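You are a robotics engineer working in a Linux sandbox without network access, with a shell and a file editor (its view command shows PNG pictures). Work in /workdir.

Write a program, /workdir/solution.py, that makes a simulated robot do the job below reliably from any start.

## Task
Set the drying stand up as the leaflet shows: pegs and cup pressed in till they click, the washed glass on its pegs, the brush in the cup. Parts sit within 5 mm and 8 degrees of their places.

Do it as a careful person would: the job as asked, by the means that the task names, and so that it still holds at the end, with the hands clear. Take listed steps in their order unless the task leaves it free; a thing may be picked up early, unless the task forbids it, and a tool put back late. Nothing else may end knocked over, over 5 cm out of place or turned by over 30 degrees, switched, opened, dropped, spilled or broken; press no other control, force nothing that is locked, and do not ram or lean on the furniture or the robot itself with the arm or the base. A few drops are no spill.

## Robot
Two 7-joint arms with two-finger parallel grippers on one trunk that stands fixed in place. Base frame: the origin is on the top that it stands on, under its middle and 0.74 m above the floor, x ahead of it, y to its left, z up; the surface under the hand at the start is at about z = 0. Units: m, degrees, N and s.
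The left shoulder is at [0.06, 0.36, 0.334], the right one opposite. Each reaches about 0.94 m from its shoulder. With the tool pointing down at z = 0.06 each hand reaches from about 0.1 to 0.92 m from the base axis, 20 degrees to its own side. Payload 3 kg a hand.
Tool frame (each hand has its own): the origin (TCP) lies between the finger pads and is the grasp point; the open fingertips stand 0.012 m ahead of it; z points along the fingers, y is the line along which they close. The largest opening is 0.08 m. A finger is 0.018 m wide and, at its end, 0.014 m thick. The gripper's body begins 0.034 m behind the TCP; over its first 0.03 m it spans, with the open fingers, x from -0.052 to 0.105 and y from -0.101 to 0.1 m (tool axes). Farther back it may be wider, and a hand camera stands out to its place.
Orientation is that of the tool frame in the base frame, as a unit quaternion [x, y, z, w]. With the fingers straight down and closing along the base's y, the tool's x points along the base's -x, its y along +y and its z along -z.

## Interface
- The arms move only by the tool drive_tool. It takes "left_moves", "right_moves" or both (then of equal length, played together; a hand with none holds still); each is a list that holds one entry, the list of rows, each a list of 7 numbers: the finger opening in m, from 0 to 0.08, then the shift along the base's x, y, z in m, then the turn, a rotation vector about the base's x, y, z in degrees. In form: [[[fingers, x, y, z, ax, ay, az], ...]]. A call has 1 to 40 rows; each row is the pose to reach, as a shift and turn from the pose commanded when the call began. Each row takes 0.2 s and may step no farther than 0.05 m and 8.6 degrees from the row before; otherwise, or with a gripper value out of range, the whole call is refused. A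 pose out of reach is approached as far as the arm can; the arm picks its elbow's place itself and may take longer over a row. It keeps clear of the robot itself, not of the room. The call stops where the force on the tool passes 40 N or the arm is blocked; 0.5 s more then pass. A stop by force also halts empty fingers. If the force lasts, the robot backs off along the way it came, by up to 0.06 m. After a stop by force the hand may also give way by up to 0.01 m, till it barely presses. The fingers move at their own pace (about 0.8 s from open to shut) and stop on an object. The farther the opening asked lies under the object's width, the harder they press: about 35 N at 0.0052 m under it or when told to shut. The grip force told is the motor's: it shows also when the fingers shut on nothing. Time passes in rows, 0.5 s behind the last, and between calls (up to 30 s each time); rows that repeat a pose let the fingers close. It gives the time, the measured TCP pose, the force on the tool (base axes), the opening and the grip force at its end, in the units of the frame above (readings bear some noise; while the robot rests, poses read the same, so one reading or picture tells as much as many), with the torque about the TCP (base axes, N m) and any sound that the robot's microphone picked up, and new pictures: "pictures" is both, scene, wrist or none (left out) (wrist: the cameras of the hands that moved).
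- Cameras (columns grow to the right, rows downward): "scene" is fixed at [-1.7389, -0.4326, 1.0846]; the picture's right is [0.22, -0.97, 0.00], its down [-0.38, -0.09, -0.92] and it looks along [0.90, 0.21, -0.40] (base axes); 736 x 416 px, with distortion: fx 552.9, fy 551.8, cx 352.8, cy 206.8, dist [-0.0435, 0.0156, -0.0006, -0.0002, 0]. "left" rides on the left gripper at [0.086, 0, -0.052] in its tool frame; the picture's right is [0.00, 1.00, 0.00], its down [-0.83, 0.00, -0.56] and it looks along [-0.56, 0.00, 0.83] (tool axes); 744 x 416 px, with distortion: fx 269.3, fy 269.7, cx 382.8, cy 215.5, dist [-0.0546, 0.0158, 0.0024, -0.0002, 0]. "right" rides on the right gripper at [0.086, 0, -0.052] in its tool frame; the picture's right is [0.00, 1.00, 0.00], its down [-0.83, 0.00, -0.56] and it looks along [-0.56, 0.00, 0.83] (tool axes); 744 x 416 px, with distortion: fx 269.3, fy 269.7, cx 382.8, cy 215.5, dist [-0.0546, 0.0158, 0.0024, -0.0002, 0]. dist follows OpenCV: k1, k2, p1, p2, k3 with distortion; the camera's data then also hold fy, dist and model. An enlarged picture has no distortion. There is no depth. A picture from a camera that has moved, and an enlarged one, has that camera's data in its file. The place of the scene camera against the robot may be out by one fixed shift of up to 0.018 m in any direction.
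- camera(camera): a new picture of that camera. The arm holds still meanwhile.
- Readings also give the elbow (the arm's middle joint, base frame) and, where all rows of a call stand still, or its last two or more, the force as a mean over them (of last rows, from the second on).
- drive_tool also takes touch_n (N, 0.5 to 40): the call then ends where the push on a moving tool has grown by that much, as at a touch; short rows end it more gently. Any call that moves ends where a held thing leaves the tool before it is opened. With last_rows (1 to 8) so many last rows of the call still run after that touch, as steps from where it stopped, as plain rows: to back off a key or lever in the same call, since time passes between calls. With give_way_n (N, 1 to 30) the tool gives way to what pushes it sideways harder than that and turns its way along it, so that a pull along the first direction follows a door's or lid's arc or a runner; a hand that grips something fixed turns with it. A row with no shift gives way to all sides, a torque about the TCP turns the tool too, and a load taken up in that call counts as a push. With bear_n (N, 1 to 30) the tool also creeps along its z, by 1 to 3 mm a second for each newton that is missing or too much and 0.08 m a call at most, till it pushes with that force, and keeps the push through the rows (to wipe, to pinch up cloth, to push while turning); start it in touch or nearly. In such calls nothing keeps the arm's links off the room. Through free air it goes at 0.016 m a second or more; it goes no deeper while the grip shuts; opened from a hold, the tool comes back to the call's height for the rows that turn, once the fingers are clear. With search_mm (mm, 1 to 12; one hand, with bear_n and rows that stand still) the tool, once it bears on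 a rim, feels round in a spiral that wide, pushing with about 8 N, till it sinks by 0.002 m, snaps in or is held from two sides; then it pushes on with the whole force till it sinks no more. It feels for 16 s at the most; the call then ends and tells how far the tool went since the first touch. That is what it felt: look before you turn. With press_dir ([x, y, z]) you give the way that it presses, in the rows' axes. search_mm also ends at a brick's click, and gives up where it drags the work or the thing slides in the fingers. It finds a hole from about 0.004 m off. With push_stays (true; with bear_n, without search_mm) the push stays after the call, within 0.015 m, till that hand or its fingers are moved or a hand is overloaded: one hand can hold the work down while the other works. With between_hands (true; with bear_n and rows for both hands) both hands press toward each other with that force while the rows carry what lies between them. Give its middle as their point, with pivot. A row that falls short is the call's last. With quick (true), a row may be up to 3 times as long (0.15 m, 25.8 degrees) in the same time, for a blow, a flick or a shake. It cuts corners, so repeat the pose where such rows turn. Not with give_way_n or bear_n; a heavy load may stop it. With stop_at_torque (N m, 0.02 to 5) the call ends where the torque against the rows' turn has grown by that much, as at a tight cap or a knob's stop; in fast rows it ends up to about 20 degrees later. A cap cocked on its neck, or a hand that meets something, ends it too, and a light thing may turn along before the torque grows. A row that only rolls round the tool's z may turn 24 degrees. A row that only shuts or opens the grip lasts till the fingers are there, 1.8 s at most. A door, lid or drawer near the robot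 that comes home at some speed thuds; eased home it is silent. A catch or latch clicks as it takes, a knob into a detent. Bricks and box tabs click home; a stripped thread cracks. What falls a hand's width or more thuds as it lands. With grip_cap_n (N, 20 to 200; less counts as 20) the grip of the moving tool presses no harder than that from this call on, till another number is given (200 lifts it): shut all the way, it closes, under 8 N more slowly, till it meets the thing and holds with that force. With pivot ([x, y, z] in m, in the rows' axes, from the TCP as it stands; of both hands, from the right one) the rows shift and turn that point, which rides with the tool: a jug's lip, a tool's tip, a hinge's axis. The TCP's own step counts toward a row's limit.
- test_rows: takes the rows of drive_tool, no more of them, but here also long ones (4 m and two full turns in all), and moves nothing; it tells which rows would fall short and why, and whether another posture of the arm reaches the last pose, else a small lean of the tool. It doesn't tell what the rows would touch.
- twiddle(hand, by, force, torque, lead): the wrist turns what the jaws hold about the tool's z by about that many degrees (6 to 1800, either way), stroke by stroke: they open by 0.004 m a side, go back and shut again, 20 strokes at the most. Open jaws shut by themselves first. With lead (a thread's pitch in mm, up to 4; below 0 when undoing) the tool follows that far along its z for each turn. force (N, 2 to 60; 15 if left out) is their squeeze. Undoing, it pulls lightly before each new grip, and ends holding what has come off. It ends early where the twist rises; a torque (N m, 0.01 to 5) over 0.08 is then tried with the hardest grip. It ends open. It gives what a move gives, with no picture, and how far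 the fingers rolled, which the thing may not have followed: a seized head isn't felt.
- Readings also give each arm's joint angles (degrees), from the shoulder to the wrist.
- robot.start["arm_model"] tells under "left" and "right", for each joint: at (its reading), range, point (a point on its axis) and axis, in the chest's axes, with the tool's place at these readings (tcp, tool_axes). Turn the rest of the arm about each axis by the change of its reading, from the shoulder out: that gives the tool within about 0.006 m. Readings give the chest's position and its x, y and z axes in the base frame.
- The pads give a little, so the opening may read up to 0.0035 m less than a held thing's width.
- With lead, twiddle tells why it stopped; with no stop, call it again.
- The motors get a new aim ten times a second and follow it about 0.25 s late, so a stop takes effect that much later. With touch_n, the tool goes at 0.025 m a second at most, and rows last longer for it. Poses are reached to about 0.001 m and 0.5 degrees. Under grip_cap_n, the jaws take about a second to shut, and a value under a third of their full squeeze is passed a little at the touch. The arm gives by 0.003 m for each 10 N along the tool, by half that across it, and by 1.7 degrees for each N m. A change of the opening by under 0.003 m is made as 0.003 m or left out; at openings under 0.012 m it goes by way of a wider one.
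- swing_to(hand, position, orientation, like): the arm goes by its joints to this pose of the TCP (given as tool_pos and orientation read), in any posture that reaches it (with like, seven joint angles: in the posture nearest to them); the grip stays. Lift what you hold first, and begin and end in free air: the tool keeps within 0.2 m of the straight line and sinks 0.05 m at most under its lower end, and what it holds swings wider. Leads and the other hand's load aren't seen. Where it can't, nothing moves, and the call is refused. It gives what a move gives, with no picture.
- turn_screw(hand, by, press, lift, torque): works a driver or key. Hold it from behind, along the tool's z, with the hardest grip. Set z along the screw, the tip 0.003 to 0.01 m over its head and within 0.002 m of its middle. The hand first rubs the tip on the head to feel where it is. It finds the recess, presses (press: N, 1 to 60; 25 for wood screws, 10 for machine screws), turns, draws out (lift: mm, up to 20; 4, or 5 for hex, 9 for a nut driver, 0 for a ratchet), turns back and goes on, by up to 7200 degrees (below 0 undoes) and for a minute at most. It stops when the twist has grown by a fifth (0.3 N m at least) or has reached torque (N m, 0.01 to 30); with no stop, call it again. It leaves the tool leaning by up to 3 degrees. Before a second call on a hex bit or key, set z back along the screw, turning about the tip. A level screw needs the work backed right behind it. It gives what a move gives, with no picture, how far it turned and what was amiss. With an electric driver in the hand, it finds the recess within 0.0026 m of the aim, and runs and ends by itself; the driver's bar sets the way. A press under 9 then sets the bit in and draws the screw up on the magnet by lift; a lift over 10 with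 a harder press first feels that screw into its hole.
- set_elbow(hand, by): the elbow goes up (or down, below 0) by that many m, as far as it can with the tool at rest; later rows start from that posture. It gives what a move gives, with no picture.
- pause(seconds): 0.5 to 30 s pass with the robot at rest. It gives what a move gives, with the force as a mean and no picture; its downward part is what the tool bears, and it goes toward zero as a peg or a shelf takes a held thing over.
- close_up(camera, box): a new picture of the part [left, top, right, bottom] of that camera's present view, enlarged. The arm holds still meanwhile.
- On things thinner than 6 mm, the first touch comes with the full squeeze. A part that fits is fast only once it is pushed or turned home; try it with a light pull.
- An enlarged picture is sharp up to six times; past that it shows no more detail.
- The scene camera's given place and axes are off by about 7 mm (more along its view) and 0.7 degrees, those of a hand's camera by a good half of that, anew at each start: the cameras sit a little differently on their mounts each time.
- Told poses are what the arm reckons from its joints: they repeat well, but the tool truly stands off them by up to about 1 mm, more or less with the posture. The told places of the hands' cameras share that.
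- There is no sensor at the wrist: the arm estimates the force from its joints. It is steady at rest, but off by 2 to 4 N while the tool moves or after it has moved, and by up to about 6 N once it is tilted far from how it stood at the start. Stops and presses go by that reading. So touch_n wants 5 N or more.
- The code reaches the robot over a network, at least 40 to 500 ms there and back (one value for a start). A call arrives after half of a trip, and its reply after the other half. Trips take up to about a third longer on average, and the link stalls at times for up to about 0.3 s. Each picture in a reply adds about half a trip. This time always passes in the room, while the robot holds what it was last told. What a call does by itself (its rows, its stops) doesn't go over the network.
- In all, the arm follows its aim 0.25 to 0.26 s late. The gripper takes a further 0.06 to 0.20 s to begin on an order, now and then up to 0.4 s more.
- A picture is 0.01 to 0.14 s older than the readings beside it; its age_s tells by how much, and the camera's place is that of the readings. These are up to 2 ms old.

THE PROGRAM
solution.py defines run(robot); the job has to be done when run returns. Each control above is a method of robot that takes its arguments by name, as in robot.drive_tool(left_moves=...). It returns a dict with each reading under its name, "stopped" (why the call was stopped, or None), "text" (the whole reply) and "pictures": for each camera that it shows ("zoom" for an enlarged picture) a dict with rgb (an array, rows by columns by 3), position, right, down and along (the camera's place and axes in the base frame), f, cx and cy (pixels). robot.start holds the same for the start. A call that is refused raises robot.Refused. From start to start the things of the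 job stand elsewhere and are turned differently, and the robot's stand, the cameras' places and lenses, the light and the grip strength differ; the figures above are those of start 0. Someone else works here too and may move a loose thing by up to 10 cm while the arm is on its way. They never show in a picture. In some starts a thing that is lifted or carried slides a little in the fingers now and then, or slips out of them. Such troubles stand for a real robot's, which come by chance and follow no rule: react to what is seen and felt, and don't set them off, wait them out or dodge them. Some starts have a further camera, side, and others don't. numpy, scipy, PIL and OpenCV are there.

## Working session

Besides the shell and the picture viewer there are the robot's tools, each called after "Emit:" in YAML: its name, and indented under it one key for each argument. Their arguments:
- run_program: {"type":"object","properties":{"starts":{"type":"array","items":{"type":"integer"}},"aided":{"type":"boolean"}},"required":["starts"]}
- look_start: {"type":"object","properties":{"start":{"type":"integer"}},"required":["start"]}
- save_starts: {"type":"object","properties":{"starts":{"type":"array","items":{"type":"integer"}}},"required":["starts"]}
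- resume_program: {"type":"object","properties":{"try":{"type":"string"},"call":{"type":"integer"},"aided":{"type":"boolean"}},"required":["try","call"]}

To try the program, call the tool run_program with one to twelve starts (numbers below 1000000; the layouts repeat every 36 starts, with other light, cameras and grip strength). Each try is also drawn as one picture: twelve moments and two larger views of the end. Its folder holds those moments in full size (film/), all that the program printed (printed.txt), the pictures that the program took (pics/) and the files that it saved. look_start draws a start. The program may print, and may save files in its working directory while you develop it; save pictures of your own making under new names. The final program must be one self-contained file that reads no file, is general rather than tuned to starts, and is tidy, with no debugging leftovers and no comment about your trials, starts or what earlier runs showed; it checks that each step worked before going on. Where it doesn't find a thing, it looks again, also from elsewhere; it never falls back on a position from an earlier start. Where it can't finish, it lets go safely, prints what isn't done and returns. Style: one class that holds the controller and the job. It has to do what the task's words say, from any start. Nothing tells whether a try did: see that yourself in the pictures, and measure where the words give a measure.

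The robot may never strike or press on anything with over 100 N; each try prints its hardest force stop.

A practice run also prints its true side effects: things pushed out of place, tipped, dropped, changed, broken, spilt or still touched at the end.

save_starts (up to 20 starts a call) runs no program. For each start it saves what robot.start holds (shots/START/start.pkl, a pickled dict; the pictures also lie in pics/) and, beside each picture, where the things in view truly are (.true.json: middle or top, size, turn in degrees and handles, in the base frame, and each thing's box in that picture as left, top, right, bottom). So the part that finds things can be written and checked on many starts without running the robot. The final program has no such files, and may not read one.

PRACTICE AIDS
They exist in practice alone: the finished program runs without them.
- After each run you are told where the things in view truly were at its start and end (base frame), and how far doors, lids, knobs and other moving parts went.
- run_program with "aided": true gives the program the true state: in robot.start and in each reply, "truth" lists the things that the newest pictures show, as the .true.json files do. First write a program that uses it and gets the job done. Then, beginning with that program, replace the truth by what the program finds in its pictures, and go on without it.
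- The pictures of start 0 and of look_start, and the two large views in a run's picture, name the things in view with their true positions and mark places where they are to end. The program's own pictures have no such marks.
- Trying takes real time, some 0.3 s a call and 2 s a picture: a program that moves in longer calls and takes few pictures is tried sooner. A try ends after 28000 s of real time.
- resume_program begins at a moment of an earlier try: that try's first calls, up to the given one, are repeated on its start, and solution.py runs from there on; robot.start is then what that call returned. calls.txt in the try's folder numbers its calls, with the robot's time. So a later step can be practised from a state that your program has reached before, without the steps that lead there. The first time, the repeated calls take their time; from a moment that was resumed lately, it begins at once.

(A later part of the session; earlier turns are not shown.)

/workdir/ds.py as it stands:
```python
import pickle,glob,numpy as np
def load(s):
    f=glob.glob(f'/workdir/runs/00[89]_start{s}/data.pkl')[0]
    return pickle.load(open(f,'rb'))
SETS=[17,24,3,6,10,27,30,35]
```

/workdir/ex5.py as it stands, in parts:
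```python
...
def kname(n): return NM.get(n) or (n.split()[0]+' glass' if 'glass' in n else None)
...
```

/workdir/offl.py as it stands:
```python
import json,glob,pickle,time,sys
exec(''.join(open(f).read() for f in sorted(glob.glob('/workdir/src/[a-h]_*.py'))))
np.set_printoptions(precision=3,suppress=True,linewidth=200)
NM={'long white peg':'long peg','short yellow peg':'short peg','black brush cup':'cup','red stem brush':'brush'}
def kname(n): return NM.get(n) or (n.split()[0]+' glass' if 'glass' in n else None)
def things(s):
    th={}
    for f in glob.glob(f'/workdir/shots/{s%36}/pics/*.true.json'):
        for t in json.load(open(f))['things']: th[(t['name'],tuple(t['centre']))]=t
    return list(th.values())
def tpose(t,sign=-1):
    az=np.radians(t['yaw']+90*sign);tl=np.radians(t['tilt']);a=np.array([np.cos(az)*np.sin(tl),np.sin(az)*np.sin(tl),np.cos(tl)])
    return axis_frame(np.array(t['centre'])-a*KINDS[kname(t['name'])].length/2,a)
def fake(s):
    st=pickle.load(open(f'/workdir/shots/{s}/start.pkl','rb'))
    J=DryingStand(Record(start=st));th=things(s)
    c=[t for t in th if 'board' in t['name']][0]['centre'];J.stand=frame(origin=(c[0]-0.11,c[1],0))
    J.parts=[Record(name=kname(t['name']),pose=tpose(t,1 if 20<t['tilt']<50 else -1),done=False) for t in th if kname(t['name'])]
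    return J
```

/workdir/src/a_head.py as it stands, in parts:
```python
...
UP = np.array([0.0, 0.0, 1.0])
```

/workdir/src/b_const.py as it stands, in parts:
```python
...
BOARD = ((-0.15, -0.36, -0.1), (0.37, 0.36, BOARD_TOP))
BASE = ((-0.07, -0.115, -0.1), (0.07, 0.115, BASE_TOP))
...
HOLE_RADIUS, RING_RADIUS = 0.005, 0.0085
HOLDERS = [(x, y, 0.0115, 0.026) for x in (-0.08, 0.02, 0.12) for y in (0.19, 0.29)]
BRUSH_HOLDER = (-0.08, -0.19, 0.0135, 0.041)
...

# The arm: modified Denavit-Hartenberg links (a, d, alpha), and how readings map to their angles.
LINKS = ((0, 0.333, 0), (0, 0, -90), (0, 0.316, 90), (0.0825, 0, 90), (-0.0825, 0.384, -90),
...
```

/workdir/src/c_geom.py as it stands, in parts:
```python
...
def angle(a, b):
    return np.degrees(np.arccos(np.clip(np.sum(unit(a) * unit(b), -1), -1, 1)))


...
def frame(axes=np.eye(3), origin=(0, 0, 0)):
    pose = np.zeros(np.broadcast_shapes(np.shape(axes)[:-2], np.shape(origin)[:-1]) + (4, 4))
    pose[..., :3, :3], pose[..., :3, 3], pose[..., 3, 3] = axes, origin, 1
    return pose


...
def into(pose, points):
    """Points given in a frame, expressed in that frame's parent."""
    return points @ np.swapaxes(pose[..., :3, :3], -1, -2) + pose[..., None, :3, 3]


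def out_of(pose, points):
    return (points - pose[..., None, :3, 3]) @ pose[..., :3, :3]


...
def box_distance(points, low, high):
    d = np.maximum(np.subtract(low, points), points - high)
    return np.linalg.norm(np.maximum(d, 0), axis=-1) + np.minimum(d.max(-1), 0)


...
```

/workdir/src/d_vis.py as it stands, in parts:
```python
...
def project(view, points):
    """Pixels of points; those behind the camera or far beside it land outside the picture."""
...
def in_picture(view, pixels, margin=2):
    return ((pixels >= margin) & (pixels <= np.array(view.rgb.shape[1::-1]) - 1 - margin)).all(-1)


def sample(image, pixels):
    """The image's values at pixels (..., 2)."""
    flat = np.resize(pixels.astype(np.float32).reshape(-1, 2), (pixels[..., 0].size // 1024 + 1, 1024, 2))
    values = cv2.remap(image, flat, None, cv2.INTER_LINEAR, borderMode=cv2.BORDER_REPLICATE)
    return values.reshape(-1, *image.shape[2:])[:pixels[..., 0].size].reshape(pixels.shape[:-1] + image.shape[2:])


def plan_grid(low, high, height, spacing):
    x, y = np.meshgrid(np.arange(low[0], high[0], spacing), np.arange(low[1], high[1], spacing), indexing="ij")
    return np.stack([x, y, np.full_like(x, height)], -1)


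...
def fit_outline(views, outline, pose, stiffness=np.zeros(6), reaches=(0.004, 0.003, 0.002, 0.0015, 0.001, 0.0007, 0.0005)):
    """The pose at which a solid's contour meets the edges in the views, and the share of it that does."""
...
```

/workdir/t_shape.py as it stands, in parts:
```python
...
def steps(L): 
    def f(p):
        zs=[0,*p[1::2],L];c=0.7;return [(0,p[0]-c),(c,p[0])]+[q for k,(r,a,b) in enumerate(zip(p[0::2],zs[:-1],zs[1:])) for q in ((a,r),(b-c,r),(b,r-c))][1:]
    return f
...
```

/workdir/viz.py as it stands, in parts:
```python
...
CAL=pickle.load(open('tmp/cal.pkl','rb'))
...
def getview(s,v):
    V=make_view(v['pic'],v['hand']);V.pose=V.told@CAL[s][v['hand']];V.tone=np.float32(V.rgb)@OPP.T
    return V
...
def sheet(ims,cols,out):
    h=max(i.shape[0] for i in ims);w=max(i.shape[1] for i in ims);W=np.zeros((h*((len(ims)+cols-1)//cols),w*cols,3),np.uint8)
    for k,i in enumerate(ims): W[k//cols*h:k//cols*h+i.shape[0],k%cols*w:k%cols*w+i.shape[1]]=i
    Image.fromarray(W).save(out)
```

```bash
cd /workdir && python3 - <<'E'
import sys;sys.path.insert(0,'/workdir')
from viz import *
VS={s:[getview(s,v) for v in load(s)['views'] if v['hand']=='left'] for s in (10,27,30,3)}
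o=np.array([(0,.012),(.016,.012),(.017,.011)])
for x in (-0.08,0.02,0.115):
  for y in (0.19,0.29):
    R=[]
    for s in VS:
        S=CAL[s]['stand'];c=[]
        for dx in (-.006,0,.006):
          for dy in (-.016,-.008,0,.008,.016):
            P=S@frame(origin=(x+dx,y+dy,0.011));vs=[V for V in VS[s] if in_picture(V,project(V,P[:3,3]),20)]
            p,a=fit_outline(vs,o,P,np.r_[0,0,1e11,1e7,1e7,1e7],(.004,.003,.002,.001));c.append(np.r_[a,out_of(S,p[None,:3,3])[0,:2]*1000])
        R.append(max(c,key=lambda b:b[0]))
    print(x,y,np.round(R,1).tolist())
ims=[]
for s in (10,30):
    d=load(s);S=CAL[s]['stand'];V=getview(s,d['views'][0]);g=plan_grid((-0.4,-0.66),(0.4,0.7),0.011,0.0015)
    ims.append(sample(V.rgb,project(V,into(S,g)))[::-1,::-1])
sheet(ims,2,'tmp/b.png')
E
```

```text
-0.08 0.19 [[0.7, -79.7, 189.9], [0.7, -79.9, 189.8], [0.7, -79.8, 189.8], [0.6, -79.8, 189.7]]
-0.08 0.29 [[0.6, -79.7, 299.9], [0.7, -79.8, 299.9], [0.7, -79.8, 299.9], [0.7, -79.9, 299.7]]
0.02 0.19 [[0.7, 20.2, 189.9], [0.7, 20.1, 190.0], [0.6, 20.1, 190.1], [0.6, 20.2, 189.8]]
0.02 0.29 [[0.7, 20.2, 299.8], [0.6, 20.2, 299.9], [0.7, 20.0, 300.1], [0.7, 20.2, 299.8]]
0.115 0.19 [[0.6, 115.2, 189.9], [0.5, 115.1, 190.0], [0.4, 114.8, 189.8], [0.7, 115.2, 189.8]]
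0.115 0.29 [[0.6, 115.1, 299.8], [0.6, 115.1, 299.9], [0.7, 114.9, 299.9], [0.7, 115.2, 299.7]]
```

View /workdir/tmp/b.png

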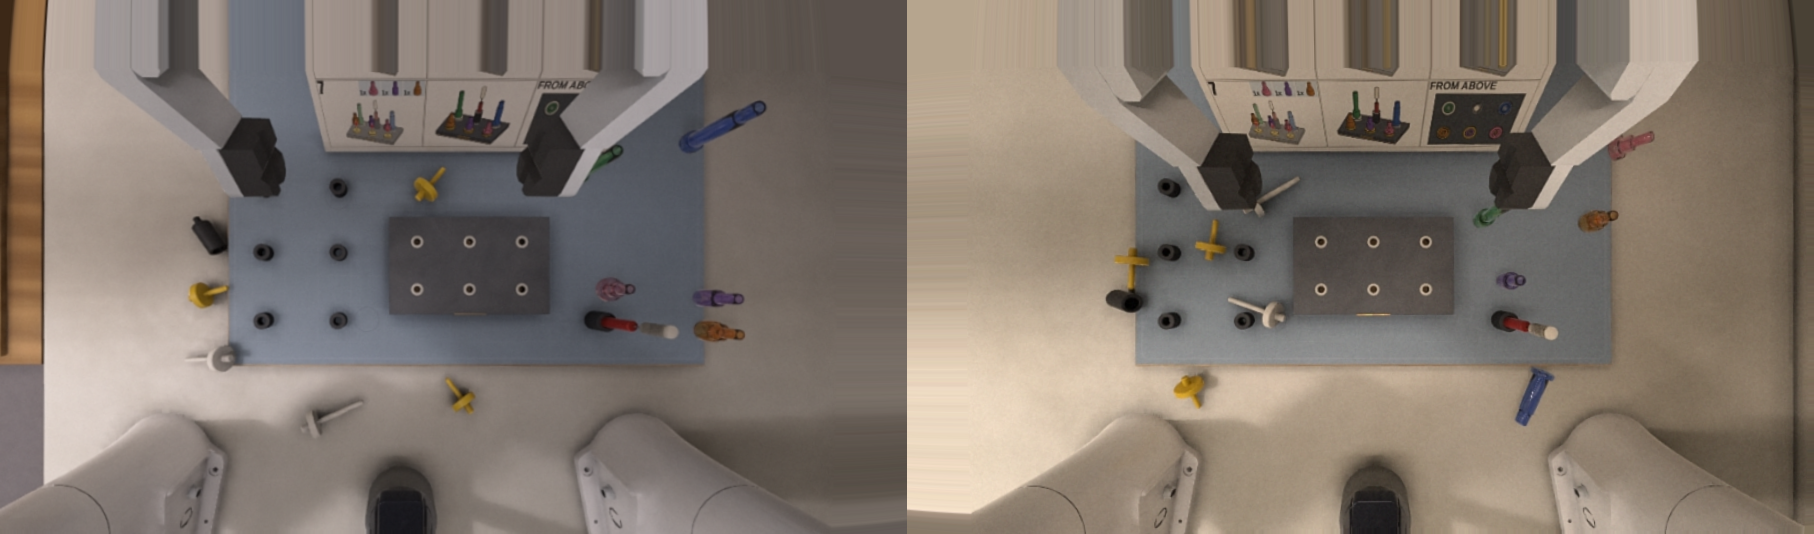

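```bash
cd /workdir && python3 - <<'E'
s=open('src/b_const.py').read()
a=s.index('HOLDERS = ');b=s.index('# The arm: modified')
s=s[:a]+'''HOLDERS = [(x, y, 0.012, 0.028) for x in (-0.08, 0.02, 0.115) for y in (0.19, 0.3)]
BRUSH_HOLDER = (-0.08, -0.19, 0.0135, 0.041)


def kind(steps, holds, takes, colour, chamfer=0.7, glass=False):
    """A kind of part, from sizes in mm.

    steps are the (top, radius) of its cylinders from the foot up.  holds and takes are the
    (height, width) of places to grip it: for putting it in, and for picking it up and passing it on.
    """
    tops, radii = np.array([(0, 0)] + steps + [(0, 0)]).T
    outline = []
    for i in range(1, len(steps) + 1):
        for z, neighbour, way in ((tops[i - 1], radii[i - 1], 1), (tops[i], radii[i + 1], -1)):
            cut = [(z, radii[i] - chamfer), (z + way * chamfer, radii[i])]
            outline += cut[::way] if neighbour < radii[i] - chamfer else [(z, radii[i])]
    return Record(outline=np.array(outline) / 1000, length=steps[-1][0] / 1000, glass=glass, colour=colour,
                  holds=np.array(holds) / 1000, takes=np.array(takes) / 1000)


KINDS = {
    "long peg": kind([(13, 5), (23, 19), (94, 3.5)], [(72, 7), (55, 7)], [(18, 38), (36, 7)], "white", 1),
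    "short peg": kind([(13, 5), (23, 19), (58.3, 3.5)], [(42, 7), (47, 7)], [(18, 38)], "yellow", 1),
    "cup": kind([(13, 5), (59, 13.5)], [(47, 27), (52, 27)], [(23, 27)], "black", 1),
    "brush": kind([(75, 6.9), (93.5, 1.1), (127, 6.8)], [(107, 14), (64, 14)], [(35, 14)], "red"),
    "green glass": kind([(24.4, 12.1), (92, 7.8)], [(70, 16), (80, 16)], [(38, 16), (13, 25)], "green", glass=True),
    "blue glass": kind([(8, 15.6), (66, 10.7), (86, 8.7)], [(78, 18)], [(36, 22), (22, 22)], "blue", glass=True),
    "orange glass": kind([(18, 14.8), (27.5, 11.5), (48, 7.1)], [(40, 14.5)], [(10, 30)], "orange", glass=True),
    "purple glass": kind([(26, 12.3), (50, 7.3)], [(40, 15)], [(14, 25)], "purple", glass=True),
    "pink glass": kind([(11, 17.1), (24.3, 11), (45, 7)], [(37, 14.5)], [(7, 35)], "pink", glass=True),
}

'''+s[b:]
open('src/b_const.py','w').write(s)
E
cat > t_gt.py <<'E'
from viz import *
GT={};import matplotlib;matplotlib.use('Agg');import matplotlib.pyplot as plt
COL={}
for s in SETS:
    d=load(s);VS=[getview(s,v) for v in d['views']];GT[s]=[];S=CAL[s]['stand']
    for t in d['truth']:
        n=kname(t['name'])
        if not n: continue
        vs=[V for V in VS if in_picture(V,project(V,np.array(t['centre'])),20)]
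        c=[fit_outline(vs,KINDS[n].outline,tpose(t,g),np.r_[[1e7]*3,[1e3]*3]) for g in ((-1,1,0,2) if t['tilt'] else (1,))]
        p,a=max(c,key=lambda c:c[1]);GT[s].append((n,p))
        e=(into(p,np.array([[0,0,KINDS[n].length/2]]))[0]-t['centre'])*1000
        if np.abs(e).max()>1.2 or abs(angle(p[:3,2],UP)-t['tilt'])>2 or a<0.3: print(s,n,len(vs),round(a,2),e,round(angle(p[:3,2],UP),1),t['tilt'])
    for V,v in zip(VS,d['views']):
        if v['tag'][:3] in('zoo',) or v['tag']=='calz': continue
        f=np.float32(V.rgb)
        def med(g):
            px=project(V,into(S,g).reshape(-1,3));px=px[in_picture(V,px)&(px[:,1]<290)]
            return np.median(sample(f,px),0) if len(px)>100 else np.full(3,np.nan)
        g=plan_grid((-0.14,-0.35),(0.16,0.35),0.011,0.01).reshape(-1,3);bo=med(g[box_distance(g,*BASE)>0.02])
        g=plan_grid((-0.25,-0.48),(0.16,0.48),0.0,0.01).reshape(-1,3);ta=med(g[box_distance(g,*BOARD)>0.02])
        COL.setdefault('board',[]).append((s,v['hand'],bo,ta))
        for n,p in GT[s]:
            zs=np.linspace(0.1,0.9,9)*KINDS[n].length if n!='brush' else np.linspace(.04,.07,5)
            px=project(V,into(p,np.outer(zs,UP)));ok=in_picture(V,px)&(px[:,1]<290)
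            if ok.all(): COL.setdefault(n,[]).append((s,sample(f,px),bo,ta))
pickle.dump(GT,open('tmp/gt.pkl','wb'));pickle.dump(COL,open('tmp/col.pkl','wb'))
E
python3 -c "import matplotlib" 2>&1 | tail -1; sed -i "s/;import matplotlib;.*//" t_gt.py;  time OPENBLAS_NUM_THREADS=1 python3 t_gt.py; python3 - <<'E'
import pickle,numpy as np
np.set_printoptions(precision=2,suppress=True,linewidth=200)
C=pickle.load(open('/workdir/tmp/col.pkl','rb'))
ch=lambda c:np.log(c/c[...,1:2])[...,[0,2]]
for s in (17,24,3,6,10,27,30,35):
  for h in('left','right'):
    B=np.array([(b,t) for ss,hh,b,t in C['board'] if (ss,hh)==(s,h)])
    print(s,h,'board',np.nanmean(B[:,0],0).round(),np.nanmean(ch(B[:,0]),0),np.nanstd(ch(B[:,0]),0),'table',np.nanmean(ch(B[:,1]),0),np.nanstd(ch(B[:,1]),0),'ratio',np.nanmean(B[:,0]/B[:,1],0))
E
```

```text
ModuleNotFoundError: No module named 'matplotlib'
17 short peg 10 0.53 [-1.385 -0.016 -0.232] 90.2 90
6 pink glass 5 0.08 [0.216 0.057 0.071] 107.4 106
6 long peg 5 0.24 [-0.804  0.389  0.258] 102.5 102
10 green glass 9 0.27 [0.354 1.356 0.149] 0.2 0
10 short peg 11 0.62 [-0.496  1.268 -0.117] 89.7 90
27 long peg 10 0.51 [-1.292  0.294 -0.116] 101.9 102
27 long peg 5 0.1 [-0.359  0.356  0.171] 104.5 102
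35 long peg 7 0.28 [ 0.231  0.402 -0.195] 101.8 102
17 left board [107. 117. 128.] [-0.09  0.09] [0.   0.01] table [ 0.03 -0.04] [0.01 0.01] ratio [0.64 0.72 0.82]
17 right board [100. 110. 120.] [-0.1   0.09] [0.01 0.01] table [ 0.01 -0.05] [0.01 0.01] ratio [0.67 0.75 0.86]
24 left board [ 88.  97. 110.] [-0.1   0.13] [0.   0.01] table [ 0.03 -0.02] [0.   0.01] ratio [0.67 0.76 0.88]
24 right board [ 92. 101. 115.] [-0.09  0.14] [0.01 0.01] table [ 0.04 -0.02] [0.01 0.01] ratio [0.71 0.81 0.95]
3 left board [120. 131. 142.] [-0.09  0.08] [0.   0.01] table [ 0.03 -0.05] [0.01 0.01] ratio [0.71 0.8  0.92]
3 right board [ 98. 110. 118.] [-0.11  0.07] [0.   0.02] table [ 0.01 -0.06] [0.01 0.01] ratio [0.67 0.75 0.86]
6 left board [81. 89. 93.] [-0.1   0.04] [0.01 0.  ] table [ 0.02 -0.12] [0.   0.01] ratio [0.68 0.77 0.9 ]
6 right board [ 98. 106. 107.] [-0.08  0.01] [0. 0.] table [ 0.04 -0.14] [0.   0.01] ratio [0.72 0.82 0.96]
10 left board [104. 108. 118.] [-0.04  0.09] [0.01 0.01] table [ 0.08 -0.06] [0.01 0.01] ratio [0.62 0.7  0.81]
10 right board [109. 119. 135.] [-0.09  0.12] [0.01 0.  ] table [ 0.03 -0.02] [0.   0.01] ratio [0.66 0.74 0.86]
27 left board [ 95. 103. 112.] [-0.08  0.08] [0. 0.] table [ 0.04 -0.06] [0.   0.01] ratio [0.62 0.7  0.8 ]
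27 right board [ 92. 102. 111.] [-0.1   0.08] [0. 0.] table [ 0.02 -0.07] [0.01 0.01] ratio [0.65 0.74 0.87]
30 left board [111. 111. 109.] [ 0.   -0.01] [0.01 0.  ] table [ 0.11 -0.15] [0.   0.01] ratio [0.63 0.7  0.81]
30 right board [103. 108. 113.] [-0.05  0.04] [0. 0.] table [ 0.07 -0.1 ] [0.01 0.02] ratio [0.67 0.76 0.88]
35 left board [120. 125. 131.] [-0.04  0.04] [0. 0.] table [ 0.07 -0.1 ] [0.   0.01] ratio [0.63 0.71 0.82]
35 right board [110. 111. 115.] [-0.01  0.04] [0. 0.] table [ 0.11 -0.11] [0.01 0.01] ratio [0.68 0.77 0.89]
real	1m1.885s
user	1m1.378s
sys	0m0.469s
```

```bash
cd /workdir && python3 - <<'E'
import pickle,numpy as np
np.set_printoptions(precision=2,suppress=True,linewidth=200)
C=pickle.load(open('/workdir/tmp/col.pkl','rb'))
REF=np.array([0.88,1,1.17])  # board against a neutral table
for n,L in C.items():
    if n=='board': continue
    P=np.concatenate([p/b*REF for s,p,b,t in L if np.isfinite(b).all()])
    m=P.mean(1);a=(P[:,0]-P[:,1])*0.866/(m+0.1);b=((P[:,0]+P[:,1])/2-P[:,2])/(m+0.1)
    hue=np.degrees(np.arctan2(a,b));sat=np.hypot(a,b);h0=np.degrees(np.arctan2(a.mean(),b.mean()))
    q=(3,15,50,85,97);k=sat>0.2
    print(n,len(P),'hue',np.percentile((hue[k if k.sum()>20 else slice(None)]-h0+180)%360-180+h0,q).round(),'sat',np.percentile(sat,q),'lum',np.percentile(m,q))
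import sys;sys.path.insert(0,'/workdir')
from viz import *
for s in (10,27,6):
  d=load(s);S=CAL[s]['stand'];V=getview(s,d['views'][4]);b=[x for x in C['board'] if x[:2]==(s,'left')][4][2]
  V=getview(s,d['views'][9]);b=[x for x in C['board'] if x[:2]==(s,'right')][2][2]
  for v in d['views'][1:3]+d['views'][7:9]:
    V=getview(s,v);b=np.nanmean([x[2] for x in C['board'] if x[:2]==(s,v['hand'])],0)
    for sg in(1,-1):
      px=project(V,into(S,np.array([(x,0.36*sg,0.005) for x in np.arange(-.14,.1,.01)])));px=px[in_picture(V,px)]
      if len(px)>10:
        P=np.median(sample(np.float32(V.rgb),px),0)/b*REF;m=P.mean();a=(P[0]-P[1])*0.866/(m+0.1);bb=((P[0]+P[1])/2-P[2])/(m+0.1)
        print('edge',round(np.degrees(np.arctan2(a,bb))),round(np.hypot(a,bb),2),round(m,2),end=' | ')
E
```

```text
blue glass 216 hue [-170. -169. -168. -166. -162.] sat [0.17 0.38 0.64 0.79 0.84] lum [0.38 0.5  0.63 0.8  1.2 ]
purple glass 234 hue [160. 164. 173. 181. 203.] sat [0.19 0.23 0.34 0.48 0.57] lum [0.29 0.45 0.69 0.82 1.  ]
brush 210 hue [58. 59. 60. 62. 63.] sat [0.02 0.22 0.97 1.09 1.13] lum [0.37 0.4  0.45 0.78 1.28]
long peg 630 hue [-265. -174. -162. -151. -138.] sat [0.01 0.02 0.03 0.05 0.06] lum [0.8  1.11 1.39 1.61 1.74]
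short peg 1341 hue [10. 11. 12. 13. 14.] sat [0.64 0.7  0.79 0.9  0.97] lum [0.58 0.76 1.   1.19 1.34]
cup 414 hue [-210. -181. -170. -161. -147.] sat [0.02 0.06 0.09 0.11 0.12] lum [0.04 0.3  0.41 0.51 0.58]
orange glass 180 hue [24. 29. 34. 37. 39.] sat [0.09 0.19 0.54 0.78 0.87] lum [0.36 0.46 0.61 0.77 0.93]
pink glass 198 hue [  6.  73.  77.  91. 105.] sat [0.07 0.12 0.23 0.38 0.42] lum [0.33 0.56 0.72 0.85 0.98]
green glass 180 hue [-132. -100.  -83.  -73.  -70.] sat [0.08 0.19 0.3  0.4  0.5 ] lum [0.28 0.45 0.62 0.79 1.01]
edge 29 0.07 1.14 | edge 132 0.01 1.06 | edge 32 0.11 0.69 | edge -180 0.05 0.84 | edge 36 0.16 1.19 | edge 34 0.06 1.11 | edge 39 0.07 0.77 | edge 163 0.01 0.81 | edge 30 0.06 1.1 | edge 118 0.01 1.11 | edge 27 0.09 0.78 | edge 25 0.03 0.79 | 
```

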